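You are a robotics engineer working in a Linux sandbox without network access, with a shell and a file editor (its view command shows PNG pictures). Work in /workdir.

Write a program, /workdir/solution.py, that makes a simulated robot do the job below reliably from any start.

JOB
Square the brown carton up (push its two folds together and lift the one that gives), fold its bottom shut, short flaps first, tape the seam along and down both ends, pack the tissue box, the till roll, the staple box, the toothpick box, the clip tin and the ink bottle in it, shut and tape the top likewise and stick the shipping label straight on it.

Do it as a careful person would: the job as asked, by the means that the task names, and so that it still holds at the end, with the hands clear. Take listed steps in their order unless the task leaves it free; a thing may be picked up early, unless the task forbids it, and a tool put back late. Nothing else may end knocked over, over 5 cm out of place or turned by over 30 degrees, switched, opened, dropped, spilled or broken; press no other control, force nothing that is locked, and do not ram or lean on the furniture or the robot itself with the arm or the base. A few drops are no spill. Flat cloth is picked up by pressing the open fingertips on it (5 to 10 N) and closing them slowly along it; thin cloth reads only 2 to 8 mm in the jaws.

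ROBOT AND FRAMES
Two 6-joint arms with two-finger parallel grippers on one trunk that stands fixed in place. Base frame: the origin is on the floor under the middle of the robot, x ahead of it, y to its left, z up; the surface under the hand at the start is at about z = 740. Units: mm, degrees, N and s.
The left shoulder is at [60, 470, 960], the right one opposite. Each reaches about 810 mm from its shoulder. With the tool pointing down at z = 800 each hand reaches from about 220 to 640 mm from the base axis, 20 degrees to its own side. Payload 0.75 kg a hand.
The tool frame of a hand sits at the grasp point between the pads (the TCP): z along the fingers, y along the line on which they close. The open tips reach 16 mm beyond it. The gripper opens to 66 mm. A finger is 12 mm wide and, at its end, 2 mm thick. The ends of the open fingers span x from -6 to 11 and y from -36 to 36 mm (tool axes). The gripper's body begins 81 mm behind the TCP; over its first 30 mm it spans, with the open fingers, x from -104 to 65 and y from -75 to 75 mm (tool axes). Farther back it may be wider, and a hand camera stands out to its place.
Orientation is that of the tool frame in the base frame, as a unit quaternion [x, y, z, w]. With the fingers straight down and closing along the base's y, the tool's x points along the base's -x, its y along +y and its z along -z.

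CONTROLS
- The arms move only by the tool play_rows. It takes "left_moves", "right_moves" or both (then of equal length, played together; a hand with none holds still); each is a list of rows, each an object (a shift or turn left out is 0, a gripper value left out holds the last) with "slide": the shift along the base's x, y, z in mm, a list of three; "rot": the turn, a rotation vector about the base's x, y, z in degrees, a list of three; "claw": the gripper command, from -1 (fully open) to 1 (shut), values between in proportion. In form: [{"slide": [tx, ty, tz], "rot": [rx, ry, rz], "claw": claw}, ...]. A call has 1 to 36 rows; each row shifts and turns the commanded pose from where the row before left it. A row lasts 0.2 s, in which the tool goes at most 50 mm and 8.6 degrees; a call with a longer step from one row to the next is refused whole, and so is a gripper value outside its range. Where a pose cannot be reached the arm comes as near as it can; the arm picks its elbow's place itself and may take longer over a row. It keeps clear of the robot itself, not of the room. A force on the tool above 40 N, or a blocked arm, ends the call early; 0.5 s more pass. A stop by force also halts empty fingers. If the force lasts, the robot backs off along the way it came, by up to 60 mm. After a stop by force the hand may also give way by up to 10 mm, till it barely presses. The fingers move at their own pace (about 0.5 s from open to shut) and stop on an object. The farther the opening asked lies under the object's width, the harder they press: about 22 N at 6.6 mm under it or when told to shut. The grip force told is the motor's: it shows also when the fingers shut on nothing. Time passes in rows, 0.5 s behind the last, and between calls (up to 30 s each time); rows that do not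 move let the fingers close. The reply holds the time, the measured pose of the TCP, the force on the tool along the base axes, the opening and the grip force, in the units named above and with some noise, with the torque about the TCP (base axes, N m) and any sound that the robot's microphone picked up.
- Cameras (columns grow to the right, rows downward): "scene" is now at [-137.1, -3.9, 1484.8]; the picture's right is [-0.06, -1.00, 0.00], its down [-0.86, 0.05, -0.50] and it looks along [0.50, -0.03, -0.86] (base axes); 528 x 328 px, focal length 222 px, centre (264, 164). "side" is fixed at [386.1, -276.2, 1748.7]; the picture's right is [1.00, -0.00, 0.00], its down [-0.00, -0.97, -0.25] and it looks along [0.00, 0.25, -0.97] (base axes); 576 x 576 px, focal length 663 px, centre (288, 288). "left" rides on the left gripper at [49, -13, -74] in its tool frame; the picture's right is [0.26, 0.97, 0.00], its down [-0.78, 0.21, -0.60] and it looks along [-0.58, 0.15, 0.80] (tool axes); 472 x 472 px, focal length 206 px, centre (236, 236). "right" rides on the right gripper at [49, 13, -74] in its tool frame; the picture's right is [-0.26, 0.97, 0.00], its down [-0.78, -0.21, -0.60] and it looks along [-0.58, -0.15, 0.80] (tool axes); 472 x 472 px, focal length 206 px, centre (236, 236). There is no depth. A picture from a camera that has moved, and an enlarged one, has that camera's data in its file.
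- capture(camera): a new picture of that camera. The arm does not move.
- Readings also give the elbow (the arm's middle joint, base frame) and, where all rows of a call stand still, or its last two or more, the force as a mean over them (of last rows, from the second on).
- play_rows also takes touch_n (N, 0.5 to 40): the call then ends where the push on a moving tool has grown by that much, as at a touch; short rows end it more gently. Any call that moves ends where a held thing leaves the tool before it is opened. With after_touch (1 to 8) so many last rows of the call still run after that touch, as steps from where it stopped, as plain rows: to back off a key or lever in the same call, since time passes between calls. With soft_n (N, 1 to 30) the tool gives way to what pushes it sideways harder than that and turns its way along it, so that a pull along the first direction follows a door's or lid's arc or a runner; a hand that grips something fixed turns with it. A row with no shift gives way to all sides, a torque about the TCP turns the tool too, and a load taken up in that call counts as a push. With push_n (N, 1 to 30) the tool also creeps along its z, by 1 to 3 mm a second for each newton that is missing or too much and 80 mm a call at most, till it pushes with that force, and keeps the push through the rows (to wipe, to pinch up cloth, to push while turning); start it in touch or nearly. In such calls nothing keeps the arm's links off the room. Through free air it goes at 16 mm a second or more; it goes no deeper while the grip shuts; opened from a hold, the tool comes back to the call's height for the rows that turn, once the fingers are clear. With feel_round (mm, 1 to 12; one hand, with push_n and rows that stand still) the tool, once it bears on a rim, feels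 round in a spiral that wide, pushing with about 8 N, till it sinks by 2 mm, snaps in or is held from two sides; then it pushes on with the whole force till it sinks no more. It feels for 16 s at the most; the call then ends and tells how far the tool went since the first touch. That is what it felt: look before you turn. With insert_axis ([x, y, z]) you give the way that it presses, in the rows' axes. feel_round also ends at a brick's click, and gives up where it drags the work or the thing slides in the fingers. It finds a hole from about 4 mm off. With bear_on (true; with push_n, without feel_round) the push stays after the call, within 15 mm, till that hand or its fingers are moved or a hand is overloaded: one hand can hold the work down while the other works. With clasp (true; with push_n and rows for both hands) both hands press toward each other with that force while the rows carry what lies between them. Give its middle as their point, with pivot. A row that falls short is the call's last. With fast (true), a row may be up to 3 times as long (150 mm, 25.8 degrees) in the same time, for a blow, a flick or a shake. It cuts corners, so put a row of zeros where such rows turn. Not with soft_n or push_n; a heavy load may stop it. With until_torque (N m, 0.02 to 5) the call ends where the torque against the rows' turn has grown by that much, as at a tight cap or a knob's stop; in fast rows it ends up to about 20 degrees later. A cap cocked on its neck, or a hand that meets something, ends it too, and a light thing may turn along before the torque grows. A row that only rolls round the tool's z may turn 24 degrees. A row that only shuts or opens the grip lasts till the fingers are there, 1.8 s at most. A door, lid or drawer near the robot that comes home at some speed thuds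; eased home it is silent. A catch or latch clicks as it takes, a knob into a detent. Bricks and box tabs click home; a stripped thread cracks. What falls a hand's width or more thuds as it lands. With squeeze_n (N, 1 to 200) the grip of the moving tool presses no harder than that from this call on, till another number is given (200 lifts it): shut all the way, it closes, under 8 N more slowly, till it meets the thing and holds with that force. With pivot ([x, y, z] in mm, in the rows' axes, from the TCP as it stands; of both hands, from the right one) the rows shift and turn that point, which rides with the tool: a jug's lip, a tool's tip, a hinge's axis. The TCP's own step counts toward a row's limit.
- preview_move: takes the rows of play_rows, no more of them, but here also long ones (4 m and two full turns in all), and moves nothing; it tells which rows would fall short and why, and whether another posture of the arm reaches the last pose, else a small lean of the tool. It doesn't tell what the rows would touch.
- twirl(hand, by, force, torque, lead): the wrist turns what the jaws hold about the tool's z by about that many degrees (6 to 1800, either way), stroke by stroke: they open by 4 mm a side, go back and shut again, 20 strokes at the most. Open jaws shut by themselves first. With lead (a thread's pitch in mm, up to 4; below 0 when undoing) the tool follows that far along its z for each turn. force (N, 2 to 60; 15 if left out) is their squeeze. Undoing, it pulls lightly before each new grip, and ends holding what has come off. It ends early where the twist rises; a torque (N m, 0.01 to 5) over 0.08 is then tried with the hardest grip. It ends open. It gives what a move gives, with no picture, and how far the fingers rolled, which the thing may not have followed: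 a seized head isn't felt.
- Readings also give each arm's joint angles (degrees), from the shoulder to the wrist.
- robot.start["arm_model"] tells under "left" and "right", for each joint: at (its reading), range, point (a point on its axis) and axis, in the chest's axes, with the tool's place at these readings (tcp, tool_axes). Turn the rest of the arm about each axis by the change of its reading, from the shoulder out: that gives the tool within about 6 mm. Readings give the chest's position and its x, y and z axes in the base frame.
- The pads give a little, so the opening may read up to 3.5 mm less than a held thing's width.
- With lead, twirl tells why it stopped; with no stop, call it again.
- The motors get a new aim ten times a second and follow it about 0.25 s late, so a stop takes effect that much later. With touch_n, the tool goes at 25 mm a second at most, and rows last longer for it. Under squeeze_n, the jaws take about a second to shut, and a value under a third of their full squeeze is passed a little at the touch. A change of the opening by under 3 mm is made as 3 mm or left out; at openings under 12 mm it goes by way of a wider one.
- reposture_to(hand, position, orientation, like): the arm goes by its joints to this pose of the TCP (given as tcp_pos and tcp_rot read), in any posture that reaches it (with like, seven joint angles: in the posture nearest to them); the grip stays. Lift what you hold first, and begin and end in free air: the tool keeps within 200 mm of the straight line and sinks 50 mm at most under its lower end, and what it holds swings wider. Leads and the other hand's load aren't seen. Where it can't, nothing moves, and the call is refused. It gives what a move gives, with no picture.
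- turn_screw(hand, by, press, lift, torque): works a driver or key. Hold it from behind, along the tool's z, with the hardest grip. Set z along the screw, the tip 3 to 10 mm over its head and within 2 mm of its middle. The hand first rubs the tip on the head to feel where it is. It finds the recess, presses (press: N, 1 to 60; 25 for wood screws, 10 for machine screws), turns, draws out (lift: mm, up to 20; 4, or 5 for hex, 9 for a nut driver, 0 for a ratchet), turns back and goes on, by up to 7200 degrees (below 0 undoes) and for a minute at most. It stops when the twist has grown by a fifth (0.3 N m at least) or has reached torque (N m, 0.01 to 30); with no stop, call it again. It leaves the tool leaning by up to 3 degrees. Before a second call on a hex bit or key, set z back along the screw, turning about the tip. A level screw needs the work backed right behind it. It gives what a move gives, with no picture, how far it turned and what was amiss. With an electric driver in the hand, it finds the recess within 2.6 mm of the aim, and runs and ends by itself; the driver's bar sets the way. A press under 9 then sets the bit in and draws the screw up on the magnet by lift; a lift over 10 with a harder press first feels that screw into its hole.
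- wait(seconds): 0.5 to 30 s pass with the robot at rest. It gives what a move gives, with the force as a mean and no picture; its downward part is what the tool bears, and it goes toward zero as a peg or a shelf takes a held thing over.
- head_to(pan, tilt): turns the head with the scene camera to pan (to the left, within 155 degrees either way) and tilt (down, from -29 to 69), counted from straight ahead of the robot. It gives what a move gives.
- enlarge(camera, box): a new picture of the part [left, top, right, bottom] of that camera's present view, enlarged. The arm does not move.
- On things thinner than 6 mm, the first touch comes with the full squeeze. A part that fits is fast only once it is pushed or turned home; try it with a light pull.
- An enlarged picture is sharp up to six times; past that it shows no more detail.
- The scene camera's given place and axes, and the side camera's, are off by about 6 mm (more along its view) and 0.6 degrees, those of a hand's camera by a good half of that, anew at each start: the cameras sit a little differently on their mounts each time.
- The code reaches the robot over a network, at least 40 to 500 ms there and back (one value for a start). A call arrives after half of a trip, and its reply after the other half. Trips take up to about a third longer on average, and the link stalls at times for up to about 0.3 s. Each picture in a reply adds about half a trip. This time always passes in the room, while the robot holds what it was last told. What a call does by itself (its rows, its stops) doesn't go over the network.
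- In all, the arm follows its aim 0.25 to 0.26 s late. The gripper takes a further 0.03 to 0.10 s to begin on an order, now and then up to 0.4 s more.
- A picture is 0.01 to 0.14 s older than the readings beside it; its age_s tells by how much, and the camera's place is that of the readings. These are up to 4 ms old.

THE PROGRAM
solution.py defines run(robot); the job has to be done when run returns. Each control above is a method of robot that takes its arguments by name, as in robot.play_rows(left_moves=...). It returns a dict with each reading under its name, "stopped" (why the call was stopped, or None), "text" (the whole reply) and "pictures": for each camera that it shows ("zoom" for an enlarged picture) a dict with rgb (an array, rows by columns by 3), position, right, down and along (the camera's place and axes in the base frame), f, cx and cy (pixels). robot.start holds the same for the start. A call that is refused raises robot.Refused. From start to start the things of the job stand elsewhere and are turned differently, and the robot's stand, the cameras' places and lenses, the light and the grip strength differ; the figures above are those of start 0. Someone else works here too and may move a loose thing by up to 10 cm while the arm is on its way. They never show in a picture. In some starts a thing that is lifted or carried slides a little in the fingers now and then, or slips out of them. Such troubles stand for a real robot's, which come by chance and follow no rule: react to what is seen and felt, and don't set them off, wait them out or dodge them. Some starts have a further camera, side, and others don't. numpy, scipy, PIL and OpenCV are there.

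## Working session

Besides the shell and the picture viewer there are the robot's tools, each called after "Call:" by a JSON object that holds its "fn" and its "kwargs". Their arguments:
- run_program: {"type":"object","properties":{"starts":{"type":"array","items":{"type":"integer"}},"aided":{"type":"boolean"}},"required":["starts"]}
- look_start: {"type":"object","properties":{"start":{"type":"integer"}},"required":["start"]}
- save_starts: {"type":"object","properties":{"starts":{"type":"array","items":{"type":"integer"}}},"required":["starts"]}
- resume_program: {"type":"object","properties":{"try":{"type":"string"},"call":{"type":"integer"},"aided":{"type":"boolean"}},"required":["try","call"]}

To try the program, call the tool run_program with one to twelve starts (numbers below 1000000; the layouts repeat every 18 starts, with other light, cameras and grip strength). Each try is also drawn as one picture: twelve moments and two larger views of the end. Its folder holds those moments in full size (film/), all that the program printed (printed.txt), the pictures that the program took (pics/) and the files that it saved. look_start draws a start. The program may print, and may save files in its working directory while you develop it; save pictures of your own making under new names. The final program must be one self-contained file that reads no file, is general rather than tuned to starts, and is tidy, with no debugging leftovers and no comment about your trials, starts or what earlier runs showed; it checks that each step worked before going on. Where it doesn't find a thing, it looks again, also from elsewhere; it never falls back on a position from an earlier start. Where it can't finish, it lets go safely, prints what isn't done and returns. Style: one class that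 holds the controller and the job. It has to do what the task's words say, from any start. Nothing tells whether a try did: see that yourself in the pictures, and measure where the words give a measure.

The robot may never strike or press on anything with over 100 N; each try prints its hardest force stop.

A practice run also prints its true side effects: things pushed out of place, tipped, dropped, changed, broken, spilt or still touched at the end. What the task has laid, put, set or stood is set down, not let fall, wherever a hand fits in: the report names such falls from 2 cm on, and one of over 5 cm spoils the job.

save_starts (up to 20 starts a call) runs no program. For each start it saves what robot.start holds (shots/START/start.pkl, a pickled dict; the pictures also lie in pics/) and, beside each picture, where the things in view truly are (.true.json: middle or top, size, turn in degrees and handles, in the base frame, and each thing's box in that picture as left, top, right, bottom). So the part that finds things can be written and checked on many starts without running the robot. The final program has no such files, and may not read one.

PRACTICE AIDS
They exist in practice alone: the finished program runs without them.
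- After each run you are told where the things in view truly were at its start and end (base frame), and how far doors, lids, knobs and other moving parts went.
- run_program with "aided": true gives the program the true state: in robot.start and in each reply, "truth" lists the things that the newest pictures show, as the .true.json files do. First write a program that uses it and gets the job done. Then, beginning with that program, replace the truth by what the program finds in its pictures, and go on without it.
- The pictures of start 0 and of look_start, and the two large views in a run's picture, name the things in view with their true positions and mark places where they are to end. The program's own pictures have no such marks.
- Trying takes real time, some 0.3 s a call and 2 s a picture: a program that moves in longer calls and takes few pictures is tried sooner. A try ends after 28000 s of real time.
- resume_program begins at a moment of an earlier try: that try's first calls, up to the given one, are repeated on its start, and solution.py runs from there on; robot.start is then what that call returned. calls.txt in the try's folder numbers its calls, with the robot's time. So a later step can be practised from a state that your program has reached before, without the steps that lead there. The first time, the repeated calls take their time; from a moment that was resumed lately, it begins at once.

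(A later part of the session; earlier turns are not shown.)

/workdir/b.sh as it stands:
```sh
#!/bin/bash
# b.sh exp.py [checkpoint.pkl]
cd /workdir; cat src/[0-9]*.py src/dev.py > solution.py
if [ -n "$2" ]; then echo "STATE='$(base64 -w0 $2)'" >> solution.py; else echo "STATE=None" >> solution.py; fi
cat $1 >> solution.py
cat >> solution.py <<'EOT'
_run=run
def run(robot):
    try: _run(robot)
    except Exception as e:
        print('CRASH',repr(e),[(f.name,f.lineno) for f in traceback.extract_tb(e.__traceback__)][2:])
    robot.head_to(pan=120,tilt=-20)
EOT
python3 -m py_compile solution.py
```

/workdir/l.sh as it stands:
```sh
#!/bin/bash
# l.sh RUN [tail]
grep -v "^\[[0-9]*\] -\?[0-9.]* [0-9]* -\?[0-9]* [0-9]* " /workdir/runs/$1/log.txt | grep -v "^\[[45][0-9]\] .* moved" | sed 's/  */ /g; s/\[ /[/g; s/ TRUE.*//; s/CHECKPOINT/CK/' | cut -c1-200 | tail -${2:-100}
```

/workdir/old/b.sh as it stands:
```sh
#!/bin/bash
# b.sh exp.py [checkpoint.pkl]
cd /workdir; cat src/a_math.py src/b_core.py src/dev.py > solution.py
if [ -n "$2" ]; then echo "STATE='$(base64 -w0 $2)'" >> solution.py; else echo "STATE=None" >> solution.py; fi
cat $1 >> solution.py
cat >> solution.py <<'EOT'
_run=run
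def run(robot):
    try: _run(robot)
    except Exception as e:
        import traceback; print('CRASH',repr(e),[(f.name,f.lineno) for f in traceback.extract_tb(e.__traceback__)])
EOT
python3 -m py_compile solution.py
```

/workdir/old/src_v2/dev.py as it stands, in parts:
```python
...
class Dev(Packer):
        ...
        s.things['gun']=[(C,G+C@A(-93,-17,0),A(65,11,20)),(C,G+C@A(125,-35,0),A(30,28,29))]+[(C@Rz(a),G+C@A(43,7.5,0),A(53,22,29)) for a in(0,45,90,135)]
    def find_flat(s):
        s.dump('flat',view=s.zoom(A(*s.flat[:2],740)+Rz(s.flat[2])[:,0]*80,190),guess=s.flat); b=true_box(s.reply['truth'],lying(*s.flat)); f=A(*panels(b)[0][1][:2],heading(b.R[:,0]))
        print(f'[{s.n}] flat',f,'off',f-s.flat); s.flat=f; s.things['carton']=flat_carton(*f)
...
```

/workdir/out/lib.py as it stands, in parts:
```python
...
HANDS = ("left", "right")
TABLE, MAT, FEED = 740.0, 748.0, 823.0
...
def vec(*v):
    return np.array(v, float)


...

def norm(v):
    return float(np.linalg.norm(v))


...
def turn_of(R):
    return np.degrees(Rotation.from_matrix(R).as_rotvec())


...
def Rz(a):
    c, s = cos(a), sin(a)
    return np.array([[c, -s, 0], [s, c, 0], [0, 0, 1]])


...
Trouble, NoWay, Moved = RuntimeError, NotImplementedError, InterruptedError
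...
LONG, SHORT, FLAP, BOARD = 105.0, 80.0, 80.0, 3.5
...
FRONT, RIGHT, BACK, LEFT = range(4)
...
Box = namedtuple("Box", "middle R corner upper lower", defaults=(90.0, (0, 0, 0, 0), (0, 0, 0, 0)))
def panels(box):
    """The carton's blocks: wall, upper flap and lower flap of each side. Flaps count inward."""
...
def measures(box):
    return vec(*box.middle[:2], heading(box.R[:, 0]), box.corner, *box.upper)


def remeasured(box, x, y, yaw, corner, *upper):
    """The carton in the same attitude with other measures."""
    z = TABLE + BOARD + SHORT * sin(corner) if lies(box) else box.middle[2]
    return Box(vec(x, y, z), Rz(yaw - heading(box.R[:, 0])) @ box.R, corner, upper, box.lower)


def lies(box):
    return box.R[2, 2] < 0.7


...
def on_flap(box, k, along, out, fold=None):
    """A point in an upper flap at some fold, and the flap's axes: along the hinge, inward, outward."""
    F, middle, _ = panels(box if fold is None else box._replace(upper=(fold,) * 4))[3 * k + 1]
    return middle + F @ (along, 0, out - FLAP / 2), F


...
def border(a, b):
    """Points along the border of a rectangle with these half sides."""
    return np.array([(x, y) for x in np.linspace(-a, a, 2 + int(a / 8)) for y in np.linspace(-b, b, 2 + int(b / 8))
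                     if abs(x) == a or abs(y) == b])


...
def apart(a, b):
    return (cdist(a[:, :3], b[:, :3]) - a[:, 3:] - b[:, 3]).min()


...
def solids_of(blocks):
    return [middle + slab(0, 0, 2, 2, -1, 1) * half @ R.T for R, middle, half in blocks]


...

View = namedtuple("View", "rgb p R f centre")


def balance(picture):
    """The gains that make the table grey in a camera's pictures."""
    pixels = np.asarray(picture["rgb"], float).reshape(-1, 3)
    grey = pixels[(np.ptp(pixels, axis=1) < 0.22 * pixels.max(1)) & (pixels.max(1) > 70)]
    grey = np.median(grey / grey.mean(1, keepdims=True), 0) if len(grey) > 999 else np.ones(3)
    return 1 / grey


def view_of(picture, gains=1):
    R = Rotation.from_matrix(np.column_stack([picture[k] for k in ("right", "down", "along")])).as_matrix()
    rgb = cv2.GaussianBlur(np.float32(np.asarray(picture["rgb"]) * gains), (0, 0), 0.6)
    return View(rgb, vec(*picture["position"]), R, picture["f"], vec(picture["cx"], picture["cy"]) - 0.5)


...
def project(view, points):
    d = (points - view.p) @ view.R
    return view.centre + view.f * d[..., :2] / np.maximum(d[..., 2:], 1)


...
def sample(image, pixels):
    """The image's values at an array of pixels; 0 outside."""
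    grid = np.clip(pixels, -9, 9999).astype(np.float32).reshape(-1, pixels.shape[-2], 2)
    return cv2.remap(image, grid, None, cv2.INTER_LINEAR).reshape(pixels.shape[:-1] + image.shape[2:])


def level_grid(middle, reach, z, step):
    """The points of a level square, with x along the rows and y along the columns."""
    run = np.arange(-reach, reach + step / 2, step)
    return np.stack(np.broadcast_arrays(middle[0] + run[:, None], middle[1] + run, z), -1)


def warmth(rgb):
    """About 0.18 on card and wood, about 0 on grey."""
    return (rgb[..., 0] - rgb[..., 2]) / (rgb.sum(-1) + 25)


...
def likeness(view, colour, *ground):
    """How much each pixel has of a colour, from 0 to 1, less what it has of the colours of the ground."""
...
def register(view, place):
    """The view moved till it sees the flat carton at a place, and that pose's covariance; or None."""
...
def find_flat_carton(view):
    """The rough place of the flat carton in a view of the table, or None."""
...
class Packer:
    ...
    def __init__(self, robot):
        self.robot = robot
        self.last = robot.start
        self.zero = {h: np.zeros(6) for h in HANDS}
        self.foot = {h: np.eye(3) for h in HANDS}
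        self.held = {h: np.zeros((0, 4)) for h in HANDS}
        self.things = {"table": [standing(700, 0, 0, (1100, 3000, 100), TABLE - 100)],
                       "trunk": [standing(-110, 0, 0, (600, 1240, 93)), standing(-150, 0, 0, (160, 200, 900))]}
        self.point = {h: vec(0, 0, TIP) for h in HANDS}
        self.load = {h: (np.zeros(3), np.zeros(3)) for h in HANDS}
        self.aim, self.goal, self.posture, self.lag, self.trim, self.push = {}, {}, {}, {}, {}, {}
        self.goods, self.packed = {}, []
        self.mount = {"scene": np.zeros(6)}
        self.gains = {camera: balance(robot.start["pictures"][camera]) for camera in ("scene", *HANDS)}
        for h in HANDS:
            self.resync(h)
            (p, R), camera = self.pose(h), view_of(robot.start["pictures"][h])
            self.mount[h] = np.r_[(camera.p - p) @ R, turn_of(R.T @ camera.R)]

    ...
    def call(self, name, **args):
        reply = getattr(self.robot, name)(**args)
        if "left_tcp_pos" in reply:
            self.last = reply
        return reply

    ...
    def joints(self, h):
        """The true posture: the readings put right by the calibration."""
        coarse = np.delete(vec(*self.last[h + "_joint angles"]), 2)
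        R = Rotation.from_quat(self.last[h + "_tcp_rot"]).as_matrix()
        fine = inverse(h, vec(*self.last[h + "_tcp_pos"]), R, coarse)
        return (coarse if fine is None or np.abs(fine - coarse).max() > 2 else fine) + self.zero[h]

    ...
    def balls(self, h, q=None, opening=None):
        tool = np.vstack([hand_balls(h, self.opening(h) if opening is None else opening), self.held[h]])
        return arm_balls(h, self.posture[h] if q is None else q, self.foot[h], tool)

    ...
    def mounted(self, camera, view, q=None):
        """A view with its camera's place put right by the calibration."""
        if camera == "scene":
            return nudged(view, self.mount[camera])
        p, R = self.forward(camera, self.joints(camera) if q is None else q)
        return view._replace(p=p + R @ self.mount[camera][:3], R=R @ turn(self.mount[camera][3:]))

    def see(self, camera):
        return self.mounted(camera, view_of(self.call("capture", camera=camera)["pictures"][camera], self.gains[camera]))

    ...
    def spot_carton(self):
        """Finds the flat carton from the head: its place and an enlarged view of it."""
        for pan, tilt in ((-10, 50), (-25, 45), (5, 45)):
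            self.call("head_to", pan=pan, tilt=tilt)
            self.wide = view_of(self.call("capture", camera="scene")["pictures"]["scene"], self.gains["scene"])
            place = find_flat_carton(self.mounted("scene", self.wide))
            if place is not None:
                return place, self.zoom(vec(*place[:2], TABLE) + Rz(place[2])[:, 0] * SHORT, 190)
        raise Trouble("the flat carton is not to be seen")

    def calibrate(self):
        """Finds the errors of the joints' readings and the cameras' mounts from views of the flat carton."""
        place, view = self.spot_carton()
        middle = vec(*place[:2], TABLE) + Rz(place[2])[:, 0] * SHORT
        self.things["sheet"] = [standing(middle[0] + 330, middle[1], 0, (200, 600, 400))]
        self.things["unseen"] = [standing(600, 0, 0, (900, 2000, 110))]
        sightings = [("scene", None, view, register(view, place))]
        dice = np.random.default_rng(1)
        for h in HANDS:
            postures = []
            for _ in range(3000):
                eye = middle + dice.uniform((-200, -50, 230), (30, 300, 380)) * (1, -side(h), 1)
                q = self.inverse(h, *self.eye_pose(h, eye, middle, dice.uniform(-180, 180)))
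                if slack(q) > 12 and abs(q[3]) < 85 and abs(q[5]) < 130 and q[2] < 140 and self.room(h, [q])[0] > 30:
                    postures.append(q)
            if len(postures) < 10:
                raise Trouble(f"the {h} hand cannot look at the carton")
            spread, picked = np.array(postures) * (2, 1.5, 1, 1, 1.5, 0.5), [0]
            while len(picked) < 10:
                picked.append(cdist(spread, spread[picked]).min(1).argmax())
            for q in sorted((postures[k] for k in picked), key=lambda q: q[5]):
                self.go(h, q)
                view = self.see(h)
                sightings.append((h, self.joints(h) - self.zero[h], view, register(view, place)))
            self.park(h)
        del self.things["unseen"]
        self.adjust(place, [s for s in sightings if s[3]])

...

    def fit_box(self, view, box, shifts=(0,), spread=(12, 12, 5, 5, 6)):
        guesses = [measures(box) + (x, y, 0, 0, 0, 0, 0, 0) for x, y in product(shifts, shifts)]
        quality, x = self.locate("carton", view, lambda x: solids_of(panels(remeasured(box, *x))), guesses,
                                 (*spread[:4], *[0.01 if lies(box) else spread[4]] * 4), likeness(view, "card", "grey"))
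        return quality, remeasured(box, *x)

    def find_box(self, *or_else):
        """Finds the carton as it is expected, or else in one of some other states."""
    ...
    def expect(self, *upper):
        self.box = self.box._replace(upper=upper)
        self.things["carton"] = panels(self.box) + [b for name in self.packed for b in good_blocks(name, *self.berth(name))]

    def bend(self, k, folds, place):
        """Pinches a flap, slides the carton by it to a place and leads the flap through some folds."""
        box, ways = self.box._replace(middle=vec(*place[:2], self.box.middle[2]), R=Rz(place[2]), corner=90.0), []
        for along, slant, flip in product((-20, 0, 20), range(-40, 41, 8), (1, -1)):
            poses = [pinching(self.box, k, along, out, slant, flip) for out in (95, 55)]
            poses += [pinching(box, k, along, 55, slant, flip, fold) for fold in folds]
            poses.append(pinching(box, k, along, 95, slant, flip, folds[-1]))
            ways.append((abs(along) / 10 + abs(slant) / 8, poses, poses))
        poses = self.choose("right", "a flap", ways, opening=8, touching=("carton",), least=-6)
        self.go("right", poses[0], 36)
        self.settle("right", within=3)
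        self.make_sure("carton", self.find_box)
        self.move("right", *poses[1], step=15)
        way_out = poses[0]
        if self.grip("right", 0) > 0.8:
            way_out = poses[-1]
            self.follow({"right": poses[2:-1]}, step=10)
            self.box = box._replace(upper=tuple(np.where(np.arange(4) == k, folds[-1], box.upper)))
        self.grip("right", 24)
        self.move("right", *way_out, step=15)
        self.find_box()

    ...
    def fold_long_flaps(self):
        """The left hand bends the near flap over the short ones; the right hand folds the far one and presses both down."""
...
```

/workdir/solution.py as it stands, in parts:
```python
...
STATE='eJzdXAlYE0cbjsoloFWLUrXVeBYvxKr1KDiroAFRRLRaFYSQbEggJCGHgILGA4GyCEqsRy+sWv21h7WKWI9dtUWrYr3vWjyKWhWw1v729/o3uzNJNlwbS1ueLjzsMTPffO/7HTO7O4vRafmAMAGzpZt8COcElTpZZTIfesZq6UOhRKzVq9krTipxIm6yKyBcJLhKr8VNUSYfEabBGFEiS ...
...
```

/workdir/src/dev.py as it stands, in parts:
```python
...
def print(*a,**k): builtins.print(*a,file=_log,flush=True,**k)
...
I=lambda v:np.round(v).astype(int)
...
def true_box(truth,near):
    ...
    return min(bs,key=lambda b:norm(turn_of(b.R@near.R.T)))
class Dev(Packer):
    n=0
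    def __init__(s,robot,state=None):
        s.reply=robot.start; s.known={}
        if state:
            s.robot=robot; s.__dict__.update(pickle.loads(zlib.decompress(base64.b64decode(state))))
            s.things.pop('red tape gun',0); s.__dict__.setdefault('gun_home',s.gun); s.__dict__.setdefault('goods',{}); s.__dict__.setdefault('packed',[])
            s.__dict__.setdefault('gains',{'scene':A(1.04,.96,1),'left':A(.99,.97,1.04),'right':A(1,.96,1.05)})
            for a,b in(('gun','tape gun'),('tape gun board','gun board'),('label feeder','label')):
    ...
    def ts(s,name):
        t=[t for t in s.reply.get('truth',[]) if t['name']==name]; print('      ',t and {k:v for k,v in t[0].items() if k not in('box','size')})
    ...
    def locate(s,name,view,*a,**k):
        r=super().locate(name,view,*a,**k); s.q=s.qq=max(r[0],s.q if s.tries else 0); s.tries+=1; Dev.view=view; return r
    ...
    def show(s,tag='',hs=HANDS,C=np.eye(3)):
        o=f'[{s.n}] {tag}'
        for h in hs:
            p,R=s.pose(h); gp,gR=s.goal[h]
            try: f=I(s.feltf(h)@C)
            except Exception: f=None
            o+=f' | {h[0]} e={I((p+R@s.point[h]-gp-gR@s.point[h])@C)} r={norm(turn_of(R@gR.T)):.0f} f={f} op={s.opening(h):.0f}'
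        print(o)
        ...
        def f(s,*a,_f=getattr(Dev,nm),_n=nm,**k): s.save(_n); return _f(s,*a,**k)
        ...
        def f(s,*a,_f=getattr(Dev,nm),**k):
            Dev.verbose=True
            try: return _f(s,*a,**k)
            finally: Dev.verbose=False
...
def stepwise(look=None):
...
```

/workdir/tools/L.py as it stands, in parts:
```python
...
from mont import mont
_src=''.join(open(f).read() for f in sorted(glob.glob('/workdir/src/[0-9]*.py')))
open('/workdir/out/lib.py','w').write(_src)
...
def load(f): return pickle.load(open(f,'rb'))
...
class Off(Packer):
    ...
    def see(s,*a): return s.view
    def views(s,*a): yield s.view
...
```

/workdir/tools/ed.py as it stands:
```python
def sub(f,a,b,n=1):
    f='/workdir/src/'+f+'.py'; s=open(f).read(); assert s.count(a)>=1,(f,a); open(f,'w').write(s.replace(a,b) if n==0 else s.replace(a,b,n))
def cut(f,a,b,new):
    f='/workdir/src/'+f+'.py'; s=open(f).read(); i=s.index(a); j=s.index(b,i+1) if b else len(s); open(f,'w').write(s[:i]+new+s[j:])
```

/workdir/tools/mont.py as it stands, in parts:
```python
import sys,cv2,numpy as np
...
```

```bash
cd /workdir; cat > ck.sh <<'E'
#!/bin/bash
python3 -c "
import pickle
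open('/workdir/out/ck.pkl','wb').write(pickle.load(open('/workdir/runs/$1.pkl','rb'))['state'])"
E
chmod +x ck.sh; ./ck.sh 104_start44/v_0168_box; cat > e.py <<'E'
def look(s):
    s.call('capture',camera='scene'); T=true_box(s.reply['truth'],s.box); s.show(f'{I((T.middle-s.box.middle)@s.box.R)} {I(turn_of(s.box.R.T@T.R))} {I(T.upper)} arms {apart(*(s.balls(h,s.joints(h)) for h in HANDS)):.0f}',C=s.box.R)
def run(robot):
    b=Dev(robot,STATE); b.find_box(); stepwise(look); b.fold_long_flaps()
E
./b.sh e.py out/ck.pkl
```

```text
(no output)
```

Call:
{"fn": "resume_program", "kwargs": {"try": "104_start44", "call": 167, "aided": true}}

```text
start 44: the program ran to its end; ended at 325 s after 37 calls; force stops 0; side effects: tc carton back bottom is still touched; tc carton front bottom is still touched; picture: runs/107_start44/film.png
truly, at the start (base frame, mm): brown carton middle [491.0, -125.0, 742.0], turned -94.0 degrees; tissue box middle [524.0, 239.0, 768.0], turned -23.0 degrees; brown carton inside top [447.0, -123.0, 823.0], turned -94.0 degrees; till roll middle [465.0, 95.0, 776.0], turned -113.0 degrees; staple box middle [435.0, 276.0, 761.0], turned -23.0 degrees; toothpick box middle [375.0, 132.0, 763.0], turned -23.0 degrees; clip tin middle [405.0, 204.0, 762.0], turned -113.0 degrees; ink bottle middle [495.0, 167.0, 779.0], turned -113.0 degrees; shipping label middle [601.0, 123.0, 823.0], turned -113.0 degrees; brown carton left bottom flap middle [406.0, -95.0, 748.0], turned to 0.0 degrees (shut 90.0, open 0.0); brown carton front bottom flap middle [400.0, -120.0, 742.0], turned to 0.0 degrees (shut 90.0, open 0.0); brown carton left wall middle [493.0, -100.0, 748.0], turned to 2.0 degrees (shut 90.0, open 0.0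); brown carton back bottom flap middle [390.0, -279.0, 751.0], turned to 0.0 degrees (shut 90.0, open 0.0); brown carton back wall middle [481.0, -285.0, 751.0], turned to 178.0 degrees (shut 90.0, open 0.0); brown carton left top flap middle [580.0, -106.0, 748.0], turned to 0.0 degrees (shut 90.0, open 0.0); brown carton front top flap middle [582.0, -131.0, 742.0], turned to 0.0 degrees (shut 90.0, open 0.0)
truly, at the end (base frame, mm): brown carton middle [284.0, -217.0, 871.0], turned -79.0 degrees; tissue box middle [526.0, 242.0, 768.0], turned -23.0 degrees; brown carton inside top [365.0, -202.0, 916.0], turned -79.0 degrees; till roll middle [465.0, 99.0, 776.0], turned -113.0 degrees; staple box middle [437.0, 280.0, 761.0], turned -23.0 degrees; toothpick box middle [376.0, 137.0, 763.0], turned -23.0 degrees; clip tin middle [406.0, 208.0, 762.0], turned -113.0 degrees; ink bottle middle [496.0, 171.0, 779.0], turned -113.0 degrees; shipping label middle [602.0, 126.0, 823.0], turned -113.0 degrees; brown carton right bottom flap middle [378.0, -269.0, 918.0], turned to 89.7 degrees (shut 90.0, open 0.0); brown carton back bottom flap middle [406.0, -198.0, 922.0], turned to 90.0 degrees (shut 90.0, open 0.0); brown carton front bottom flap middle [324.0, -210.0, 922.0], turned to 89.8 degrees (shut 90.0, open 0.0); brown carton right wall middle [385.0, -309.0, 871.0], turned to 88.8 degrees (shut 90.0, open 0.0); brown carton back wall middle [446.0, -190.0, 871.0], turned to 91.2 degrees (shut 90.0, open 0.0); brown carton left bottom flap middle [352.0, -139.0, 918.0], turned to 89.7 degrees (shut 90.0, open 0.0); brown carton left wall middle [345.0, -99.0, 871.0], turned to 88.8 degrees (shut 90.0, open 0.0)
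truly, parts that move: brown carton left bottom flap turns from 90 (shut) to 0 (open) degrees: 0 at the start, -0.6 to 101.6 on the way, 89.7 at the end; brown carton front bottom flap turns from 90 (shut) to 0 (open) degrees: 0 at the start, -1.8 to 89.8 on the way, 89.8 at the end; brown carton left wall turns from 90 (shut) to 0 (open) degrees: 2 at the start, 2 to 135 on the way, 88.8 at the end; brown carton back bottom flap turns from 90 (shut) to 0 (open) degrees: 0 at the start, -7.4 to 90 on the way, 90 at the end; brown carton back wall turns from 90 (shut) to 0 (open) degrees: 178 at the start, 45 to 178 on the way, 91.2 at the end; brown carton left top flap turns from 90 (shut) to 0 (open) degrees: 0 at the start, 0 to 0 on the way, 0 at the end; brown carton front top flap turns from 90 (shut) to 0 (open) degrees: 0 at the start, 0 to 1.4 on the way, 0.2 at the end; brown carton back top flap turns from 90 (shut) to 0 (open) degrees: 0 at the start, -0.4 to 3.6 on the way, 3.6 at the end
```

```bash
cd /workdir && ./l.sh $(ls runs | tail -1)
```

```text
[168] box U [377 -195 -72 87 -1 106 -2 98] q=0.68 off [-1 4 0 1] err [-1 0 0 0 1 2 -1 -1] dz -1
[175] [0 1 1] [0 0 0] [-2 104 -1 98] arms 47 | l e=[1 -2 7] r=1 f=[9 0 -2] op=30 | r e=[4 4 2] r=1 f=[-1 0 -6] op=66
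[176] grip left 2.3 33.2
[178] [-1 0 1] [0 0 1] [13 104 -1 98] arms 39 | l e=[1 -1 7] r=1 f=[-1 0 -5] op=2 | r e=[4 3 2] r=1 f=[-1 -1 -5] op=66
[180] [-2 -8 1] [0 0 -2] [23 105 -1 96] arms 30 | l e=[1 -9 10] r=3 f=[-5 1 -3] op=3 | r e=[3 3 2] r=1 f=[-1 -1 -5] op=66
[182] [-4 -15 2] [0 0 -3] [44 106 -1 94] arms 26 | l e=[1 -8 6] r=2 f=[-3 1 -2] op=2 | r e=[3 4 2] r=1 f=[0 -2 -4] op=66
[184] [-4 -14 2] [0 -1 -3] [58 106 -1 94] arms 24 | l e=[0 -6 4] r=2 f=[-4 1 -1] op=2 | r e=[3 4 2] r=1 f=[0 -1 -5] op=66
[186] [-4 -12 2] [0 0 -2] [58 89 -1 87] arms 83 | l e=[0 -3 4] r=1 f=[-3 1 -3] op=2 | r e=[0 -2 -3] r=0 f=[2 -3 11] op=66
[188] [-4 -12 2] [0 0 -2] [59 89 -1 87] arms 80 | l e=[0 -3 4] r=1 f=[-3 1 -3] op=2 | r e=[0 0 1] r=0 f=[1 1 2] op=66
[190] [-5 -11 2] [0 -1 -2] [59 89 -1 87] arms 72 | l e=[0 -3 3] r=1 f=[-3 1 -3] op=2 | r e=[0 2 2] r=0 f=[1 0 1] op=66
[192] [-5 -4 1] [0 0 -1] [59 89 3 87] arms 70 | l e=[1 4 3] r=1 f=[-2 2 -4] op=2 | r e=[2 5 -2] r=0 f=[-1 1 -2] op=66
[194] [-4 -12 1] [0 0 -2] [59 89 13 87] arms 64 | l e=[1 -3 3] r=1 f=[-2 3 -4] op=2 | r e=[3 8 4] r=1 f=[-1 -3 -3] op=66
[196] [1 -17 1] [0 0 -3] [59 87 31 89] arms 68 | l e=[2 -7 2] r=1 f=[-1 3 -4] op=2 | r e=[-9 5 8] r=2 f=[5 -4 5] op=66
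[198] [2 -20 1] [0 0 -5] [60 88 42 89] arms 94 | l e=[2 -7 2] r=1 f=[-2 3 -4] op=3 | r e=[-10 6 12] r=2 f=[5 -4 5] op=66
[201] [3 -19 1] [0 0 -7] [60 88 42 89] arms 163 | l e=[0 -2 1] r=1 f=[-3 0 1] op=16 | r e=[-7 5 11] r=2 f=[4 -3 3] op=66
[203] [4 -14 0] [0 0 -7] [90 90 90 90] arms 153 | l e=[-1 -3 1] r=1 f=[-3 0 2] op=16 | r e=[-12 -3 -2] r=2 f=[5 2 1] op=65
```

```bash
cd /workdir; python3 tools/mont.py 6 0.5 $(ls runs/104_start40/pics/*.png | sort -V | tail -22)
```

```text
(no output)
```

View /workdir/out/m.png

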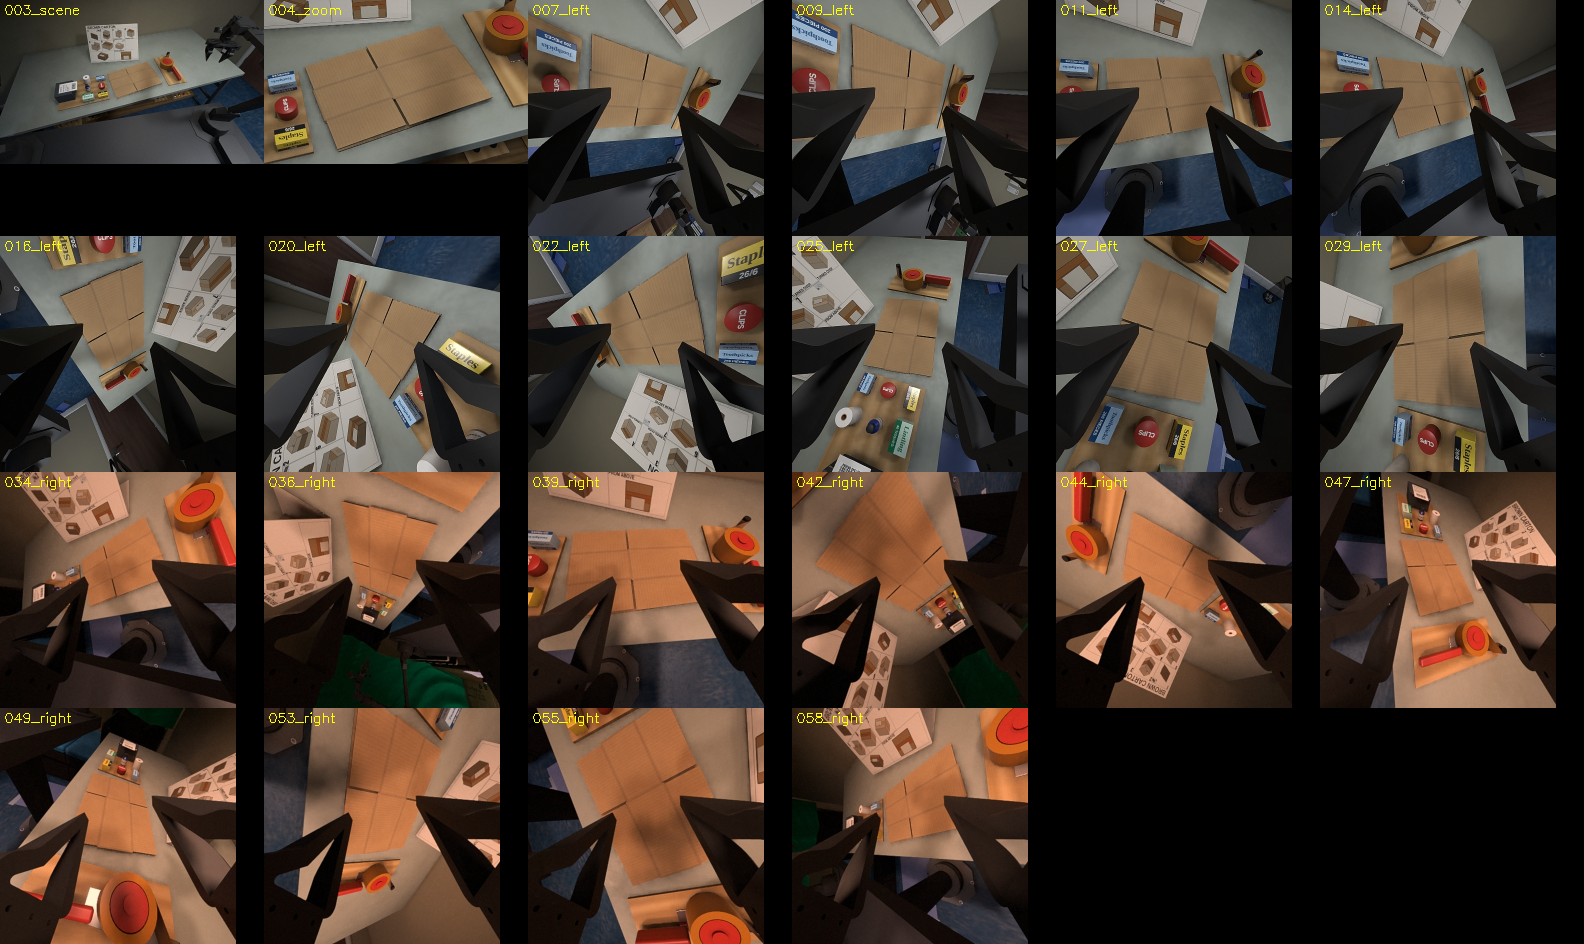

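```bash
cd /workdir && cat > /tmp/a.py <<'E'
exec(open('/workdir/tools/L.py').read())
import re
np.set_printoptions(precision=2)
def pic(f):
    d=json.load(open(f[:-3]+'json')); d['rgb']=cv2.imread(f)[:,:,::-1]; return d
def tone(view,points):
    seen=sample(view.rgb,project(view,points)).reshape(-1,3); seen=seen[seen.max(1)>50]
    return np.median(seen/seen.mean(1,keepdims=True),0)
for r in sorted(glob.glob('/workdir/runs/10[24]_*')):
    fs=sorted(glob.glob(r+'/pics/*.png')); w=pic([f for f in fs if 'scene' in f][1]); g=1/tone(view_of(w),level_grid((600,-100),300,TABLE,10)*(1,2,1)); place=find_flat_carton(view_of(w,g))
    m=vec(*place[:2],TABLE)+Rz(place[2])[:,0]*SHORT; G=level_grid(m,90,TABLE,10); c=tone(view_of(w,g),G); o=f'{r[-2:]} {g} {balance(pic([f for f in fs if "scene" in f][0]))} card {c}'
    for h in HANDS:
        ps=[pic(f) for f in fs if h in f][1:11]; gh=c/tone(view_of(ps[0]),G); ts=[];ok=0
        for p in ps:
            reg=register(view_of(p,gh),place)
            if reg: ok+=1; ts.append(tone(reg[0],(m+np.c_[border(200,145),0*border(200,145)[:,0]]@Rz(place[2]).T)[None]))
        o+=f' | {gh} {ok} table {np.median(ts,0)}'
    print(o)
E
python3 /tmp/a.py
```

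```text
12 [0.93 0.97 1.1 ] [0.96 0.98 1.07] card [1.27 0.99 0.74] | [0.97 0.98 1.1 ] 10 table [1. 1. 1.] | [0.97 0.98 1.08] 10 table [1.   1.01 1.  ]
14 [0.99 0.99 1.03] [1.   0.99 1.02] card [1.25 0.98 0.77] | [1.01 0.97 1.02] 10 table [0.98 1.   1.01] | [0.97 0.98 1.07] 10 table [0.98 1.   1.01]
15 [0.96 0.97 1.08] [0.99 0.97 1.05] card [1.24 0.99 0.77] | [0.98 0.97 1.08] 10 table [0.99 1.   1.  ] | [0.99 0.96 1.08] 10 table [0.98 1.   1.01]
17 [0.98 0.97 1.05] [1.   0.98 1.03] card [1.24 0.99 0.76] | [0.97 0.97 1.08] 10 table [1. 1. 1.] | [0.99 0.97 1.06] 10 table [0.98 1.   1.01]
19 [0.98 0.97 1.06] [1.   0.97 1.03] card [1.24 1.   0.76] | [0.98 0.98 1.05] 10 table [0.99 1.   1.01] | [0.96 0.99 1.08] 10 table [0.99 1.01 1.  ]
28 [0.97 0.99 1.05] [0.98 1.01 1.02] card [1.24 1.   0.76] | [0.98 0.99 1.03] 10 table [0.99 1.01 1.  ] | [0.94 1.01 1.09] 10 table [1.   1.01 0.99]
36 [0.99 0.97 1.05] [1.   0.97 1.03] card [1.24 0.99 0.77] | [0.98 0.98 1.05] 10 table [0.99 1.   1.01] | [0.96 0.99 1.08] 10 table [0.98 1.   1.02]
38 [0.96 0.98 1.06] [0.99 0.98 1.03] card [1.26 0.98 0.75] | [0.99 0.99 1.03] 10 table [0.98 1.   1.01] | [1.03 0.99 0.98] 10 table [0.99 1.   1.01]
39 [0.95 0.97 1.09] [0.97 0.99 1.05] card [1.23 1.   0.77] | [0.98 0.97 1.08] 10 table [0.99 1.   1.  ] | [0.99 0.98 1.06] 10 table [0.99 1.01 1.  ]
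40 [0.99 0.97 1.04] [1.01 0.98 1.02] card [1.25 0.99 0.76] | [1.   0.98 1.04] 10 table [1. 1. 1.] | [0.81 1.08 1.42] 10 table [0.98 1.   1.02]
42 [1.01 0.96 1.04] [1.03 0.97 1.  ] card [1.25 0.99 0.76] | [1.   0.97 1.06] 10 table [1. 1. 1.] | [0.98 0.97 1.08] 10 table [0.98 1.   1.02]
43 [1.03 0.97 1.  ] [1.04 0.98 0.98] card [1.24 0.99 0.77] | [1.01 0.97 1.02] 10 table [0.99 1.   1.01] | [1.02 0.97 1.  ] 10 table [0.98 1.   1.01]
44 [0.96 0.98 1.07] [0.98 0.99 1.04] card [1.23 1.   0.77] | [0.97 0.98 1.08] 10 table [1. 1. 1.] | [0.93 0.99 1.15] 10 table [0.96 1.01 1.03]
45 [1.02 0.97 1.01] [1.04 0.99 0.98] card [1.24 0.99 0.77] | [1.02 0.98 1.  ] 9 table [1.02 1.   0.97] | [1.01 0.98 1.01] 10 table [0.99 1.01 1.  ]
```

```bash
cd /workdir && cat > /tmp/p.py <<'E'
exec(open('/workdir/tools/ed.py').read())
cut('2_sight','def balance(','def view_of','')
sub('2_sight','''def warmth(rgb):''','''def balance(view, points, colour=(1, 1, 1)):
    """The gains that give most of some points a known colour in a camera's pictures."""
    seen = sample(view.rgb, project(view, points)).reshape(-1, 3)
    seen = np.vstack([seen[seen.max(1) > 40], colour])
    return colour / np.median(seen / seen.mean(1, keepdims=True), 0)


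def warmth(rgb):''')
sub('2_sight','''View = namedtuple("View", "rgb p R f centre")
''','''View = namedtuple("View", "rgb p R f centre")
BROWN = (1.24, 0.99, 0.76)
''')
sub('3_motion','''{camera: balance(robot.start["pictures"][camera]) for camera in ("scene", *HANDS)}''','''{}''')
sub('4_look','''["pictures"][camera], self.gains[camera]))''','''["pictures"][camera], self.gains.get(camera, 1)))''')
sub('4_look','''            self.wide = view_of(self.call("capture", camera="scene")["pictures"]["scene"], self.gains["scene"])
            place = find_flat_carton(self.mounted("scene", self.wide))
''','''            picture = self.call("capture", camera="scene")["pictures"]["scene"]
            self.gains["scene"] = balance(view_of(picture), level_grid((600, -100), 300, TABLE, 10) * (1, 2, 1))
            self.wide = view_of(picture, self.gains["scene"])
            place = find_flat_carton(self.wide)
''')
sub('4_look','''                view = self.see(h)
                sightings''','''                if h not in self.gains:
                    self.gains[h] = balance(self.see(h), level_grid(middle, 90, TABLE, 10), BROWN)
                view = self.see(h)
                sightings''')
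cut('4_look','    def fit_box','    def find_flat(','''    def fit_box(self, view, box, shifts=(0,), turns=(0,), spread=(12, 12, 5, 5, 6)):
        guesses = [measures(box) + (*off, 0, 0, 0, 0, 0) for off in product(shifts, shifts, turns)]
        quality, x = self.locate("carton", view, lambda x: solids_of(panels(remeasured(box, *x))), guesses,
                                 (*spread[:4], *[0.01 if lies(box) else spread[4]] * 4), likeness(view, "card", "grey"))
        return quality, remeasured(box, *x)

    def find_box(self, *or_else):
        """Finds the carton as it is expected, or else in one of some other attitudes, and how its upper flaps stand."""
        for view in self.views(self.box.middle, 215):
            for shifts, turns, enough in (((-8, 8), [0], 0.55), (range(-100, 101, 50), (-25, 0, 25), 0.45)):
                quality, box = max((self.fit_box(view, box, shifts, turns) for box in (self.box, *or_else)), key=first)
                for k, fold in () if lies(box) else product((FRONT, BACK, RIGHT, LEFT), (0, 20, 38, 56, 88)):
                    if abs(fold - box.upper[k]) > 14:
                        other = self.fit_box(view, folded(box, k, fold), spread=(3, 3, 2, 2, 6))
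                        quality, box = other if other[0] > quality + 0.02 else (quality, box)
                if quality > enough:
                    self.box = box
                    return self.expect(*box.upper)
        raise Trouble("the carton is not to be seen")

''')
sub('2_shapes','''def lies(box):''','''def folded(box, k, fold):
    return box._replace(upper=(*box.upper[:k], fold, *box.upper[k + 1:]))


def lies(box):''')
sub('2_shapes','box._replace(upper=(fold,) * 4))','folded(box, k, fold))')
sub('6_fold','box._replace(upper=tuple(np.where(np.arange(4) == k, folds[-1], box.upper)))','folded(box, k, folds[-1])')
sub('1_math','''def norm(v):''','''def first(pair):
    return pair[0]


def norm(v):''')
import re,glob
for f in glob.glob('/workdir/src/[0-9]*.py'):
    s=open(f).read(); open(f,'w').write(re.sub(r'lambda (\w+): \1\[0\]',r'first',s))
E
python3 /tmp/p.py; cat > tools/boxes.py <<'E'
exec(open('/workdir/tools/L.py').read())
d=open('/workdir/src/dev.py').read(); exec(d[d.index('SIDES='):d.index('class Dev')]); I=lambda v:np.round(v).astype(int)
n=0;T=0
for f in sorted(sum((glob.glob(f'/workdir/runs/{p}/v_*_box.pkl') for p in sys.argv[1:]),[])):
    o=Off(f)
    if lies(o.box) and not o.args: continue
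    t0=time.time()
    try: o.find_box(*(Box(*a) for a in o.args))
    except Trouble: print(f[14:-8],'NOT SEEN',round(max(q for q,*_ in o.fits),2)); continue
    n+=1; T+=time.time()-t0
    if not o.d['truth']: continue
    t=true_box(o.d['truth'],o.box); e=measures(o.box)-measures(t); names=[x['name'] for x in o.d['truth']]
    end='top' if min(o.box.lower)>80 else 'bottom'
    if abs(e).max()>9 and sum(f'{end} flap' in x for x in names)==4 or abs(e[:4]).max()>9 or abs(e[4:][np.array(t.upper)%90!=0]).max(initial=0)>9: print(f[14:-8],round(max(q for q,*_ in o.fits),2),I(measures(o.box)),'true',I(t.upper),I(e[:4]))
print(n,T/n)
E
export OMP_NUM_THREADS=1; python3 tools/boxes.py '104_start3*' 103_start15 > /tmp/o0 & python3 tools/boxes.py '104_start4*' > /tmp/o1; wait; cat /tmp/o0 /tmp/o1
```

```text
103_start15/v_0289 0.65 [ 363 -196  -80   89   80   87   88   86] true [90 90 90 90] [-1  1  0  0]
103_start15/v_0301 0.59 [ 363 -196  -80   89   81   88   89   81] true [90 90 90 90] [-1  1  0  0]
104_start36/v_0281 NOT SEEN 0.06
104_start38/v_0666 0.64 [ 362 -199  -82   91   80   89   90   91] true [90 90 90 90] [1 6 1 0]
104_start38/v_0675 0.64 [ 362 -199  -82   91   81   90   89   88] true [90 90 90 90] [1 6 1 0]
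95 1.4461947089747378
104_start42/v_0296 NOT SEEN 0.1
104_start43/v_0334 0.56 [ 378 -168 -108   91   87   90   16   86] true [50 87 17  0] [-3  3  0  1]
104_start43/v_0369 0.56 [ 464 -290  -98   94   23    2  -16    3] true [ 1 -1  1  1] [43 -9 -3  4]
104_start43/v_0380 NOT SEEN 0.3
104_start45/v_0797 NOT SEEN 0.18
74 1.480010664140856
```

```bash
cd /workdir && ./l.sh 104_start38 200 | grep -v "grasp at\|grip " | tail -42; ./l.sh 104_start45 200 | grep  "closer\|moved\|tape \|HEARD\|STOP"; python3 tools/mont.py 2 1 runs/104_start38/pics/{749_right,771_zoom}.png
```

```text
[146] box U [374 -199 -73 87 -2 24 1 22] q=0.68 off [-6 1 2 -3] err [3 6 1 0 0 1 0 0] dz -1
[154] box U [373 -195 -73 88 -1 105 -2 97] q=0.70 off [-1 4 0 1] err [1 6 1 0 1 1 -1 0] dz -1
[167] box U [367 -201 -79 88 88 90 89 89] q=0.71 off [-6 -7 -6 1] err [0 6 1 0 -2 0 -1 -1] dz -1
CK 167 tape t=303
[188] box U [367 -201 -79 88 88 91 53 89] q=0.66x2 off [0 0 0 0] err [0 6 1 0 -2 1 -1 -1] dz -1
[274] tape gun [417 -540 3] q=0.60 moved 9 err [3 8 0] z 748 tilt 0
[277] box U [364 -192 -78 88 82 88 92 88] q=0.66 off [-3 10 1 0] err [1 5 1 0 -8 -2 2 -2] dz -1
tape 0 999999999999999999999999999999999999999999999999999
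tape -1 57777777
tape 1 99876655
CK 284 turn_over t=476
[296] box L [419 -192 -77 92 0 0 0 0] q=0.69x2 off [-1 -1 1 2] err [0 6 0 0 0 1 -1 0] dz -0
[305] box U [416 -313 -95 91 4 -1 1 0] q=0.66x2 off [-4 2 0 0] err [2 7 1 0 2 1 0 0] dz -0
CK 305 pack t=533
[316] closer left staple box [-2.3 -0.6 -0.3 -3.1] q=0.72
[337] tissue box [399 199 2] q=0.39 moved 1 err [-4 5 1] z 748 tilt 0
[339] staple box [289 -49 120] q=0.63 moved 6 err [-1 5 1] z 740 tilt 0
[343] closer right staple box [0.8 3.2 0.5 1. ] q=0.64
[362] tissue box [399 199 3] q=0.39 moved 0 err [-4 5 2] z 748 tilt 0
[367] closer right toothpick box MOVED q=0.06
[372] toothpick box [336 51 3] q=0.68 moved 30 err [-2 5 2] z 748 tilt 0
[374] tissue box [400 199 3] q=0.39 moved 0 err [-3 5 2] z 748 tilt 0
[379] closer right toothpick box [5.6 0.3 -1.3 1.6] q=0.71
[405] tissue box [399 199 2] q=0.39 moved 0 err [-4 5 1] z 748 tilt 0
[409] closer left tissue box [-0.7 0.8 -0.8 -3.1] q=0.66
[432] closer right tissue box [4.5 -0.6 0. 0.8] q=0.51
[457] closer right clip tin [5.6 3.4 -0. 2.6] q=0.50
[481] closer right till roll [3.8 0.9 -0. 3.3] q=0.56
[500] closer right ink bottle [6.2 2.3 -0. 2.9] q=0.47
CK 517 shut t=861
[526] box U [377 -206 -78 91 2 -1 1 -2] q=0.62 off [-3 -6 -3 1] err [1 6 1 0 1 1 0 0] dz -1
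[535] box U [376 -201 -77 92 2 106 1 98] q=0.66 off [0 4 1 0] err [1 6 1 0 1 2 0 0] dz -0
[548] box U [365 -207 -83 91 87 90 90 88] q=0.70 off [-11 -5 -5 0] err [1 6 1 0 -2 0 0 -2] dz 0
CK 548 tape t=920
[575] box U [364 -206 -83 91 88 91 53 90] q=0.69x2 off [-1 0 0 0] err [0 6 0 0 -2 1 0 0] dz 0
[666] box U [362 -199 -82 91 81 91 89 90] q=0.62 off [-2 7 0 0] err [1 6 1 0 -9 1 -1 0] dz -0
tape 0 999999999999999999999999999999999999999999999999999
tape -1 44334333
tape 1 00001000
CK 673 label_box t=1101
held label 0.51 [1.1 -4.6 -0.3 18. 32. 33.1] [0.8 -0.1 0. ]
ALL DONE
CK 152 tape t=278
[268] tape gun [410 -470 -1] q=0.56 moved 12 err [0 1 0] z 748 tilt 0
tape 0 999999999999999999999999999999999999999999999999999
tape -1 45676765
tape 1 99999999
[306] staple box [636 166 10] q=0.39 moved 16 err [-17 -4 2] z 748 tilt 0
[313] closer left staple box MOVED q=0.52
[318] staple box [651 168 8] q=0.51 moved 16 err [-2 -2 0] z 748 tilt 0
[324] closer left staple box [2.5 4.1 0.1 -6.8] q=0.61
[355] staple box [347 -70 140] q=0.63 moved 3 err [1 0 0] z 740 tilt 0
[363] closer right staple box MOVED q=0.04
[370] staple box [299 -137 136] q=0.62 moved 83 err [2 0 0] z 740 tilt 0
[377] closer right staple box [1.4 0.1 0.1 -1.2] q=0.69
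[408] closer left toothpick box [-0.4 4.8 -0.2 -8.4] q=0.67
[438] closer right toothpick box [0.5 1.9 0.1 -1. ] q=0.65
[462] closer left tissue box [0.8 2.8 -0.6 -6.3] q=0.45
[481] tissue box [400 13 80] q=0.59 moved 6 err [2 0 0] z 740 tilt 0
[487] closer right tissue box [1.3 2. -0.5 -1.3] q=0.65
[511] closer left clip tin [-0.1 3.8 0. -7.4] q=0.56
[537] closer right clip tin [1.7 2.3 0. -2. ] q=0.51
[561] closer left till roll [-2.1 3. -0. -5.2] q=0.67
[579] till roll [368 16 0] q=0.50 moved 4 err [3 0 22] z 740 tilt 0
[584] closer right till roll [0.3 -0.4 -0. 1.1] q=0.53
[604] closer left ink bottle [-2.1 2.9 0. -4.9] q=0.48
[619] ink bottle [366 20 0] q=0.50 moved 5 err [3 0 23] z 740 tilt 0
[623] closer right ink bottle [-0.2 0.8 0. 0.9] q=0.47
CK 671 tape t=1081
```

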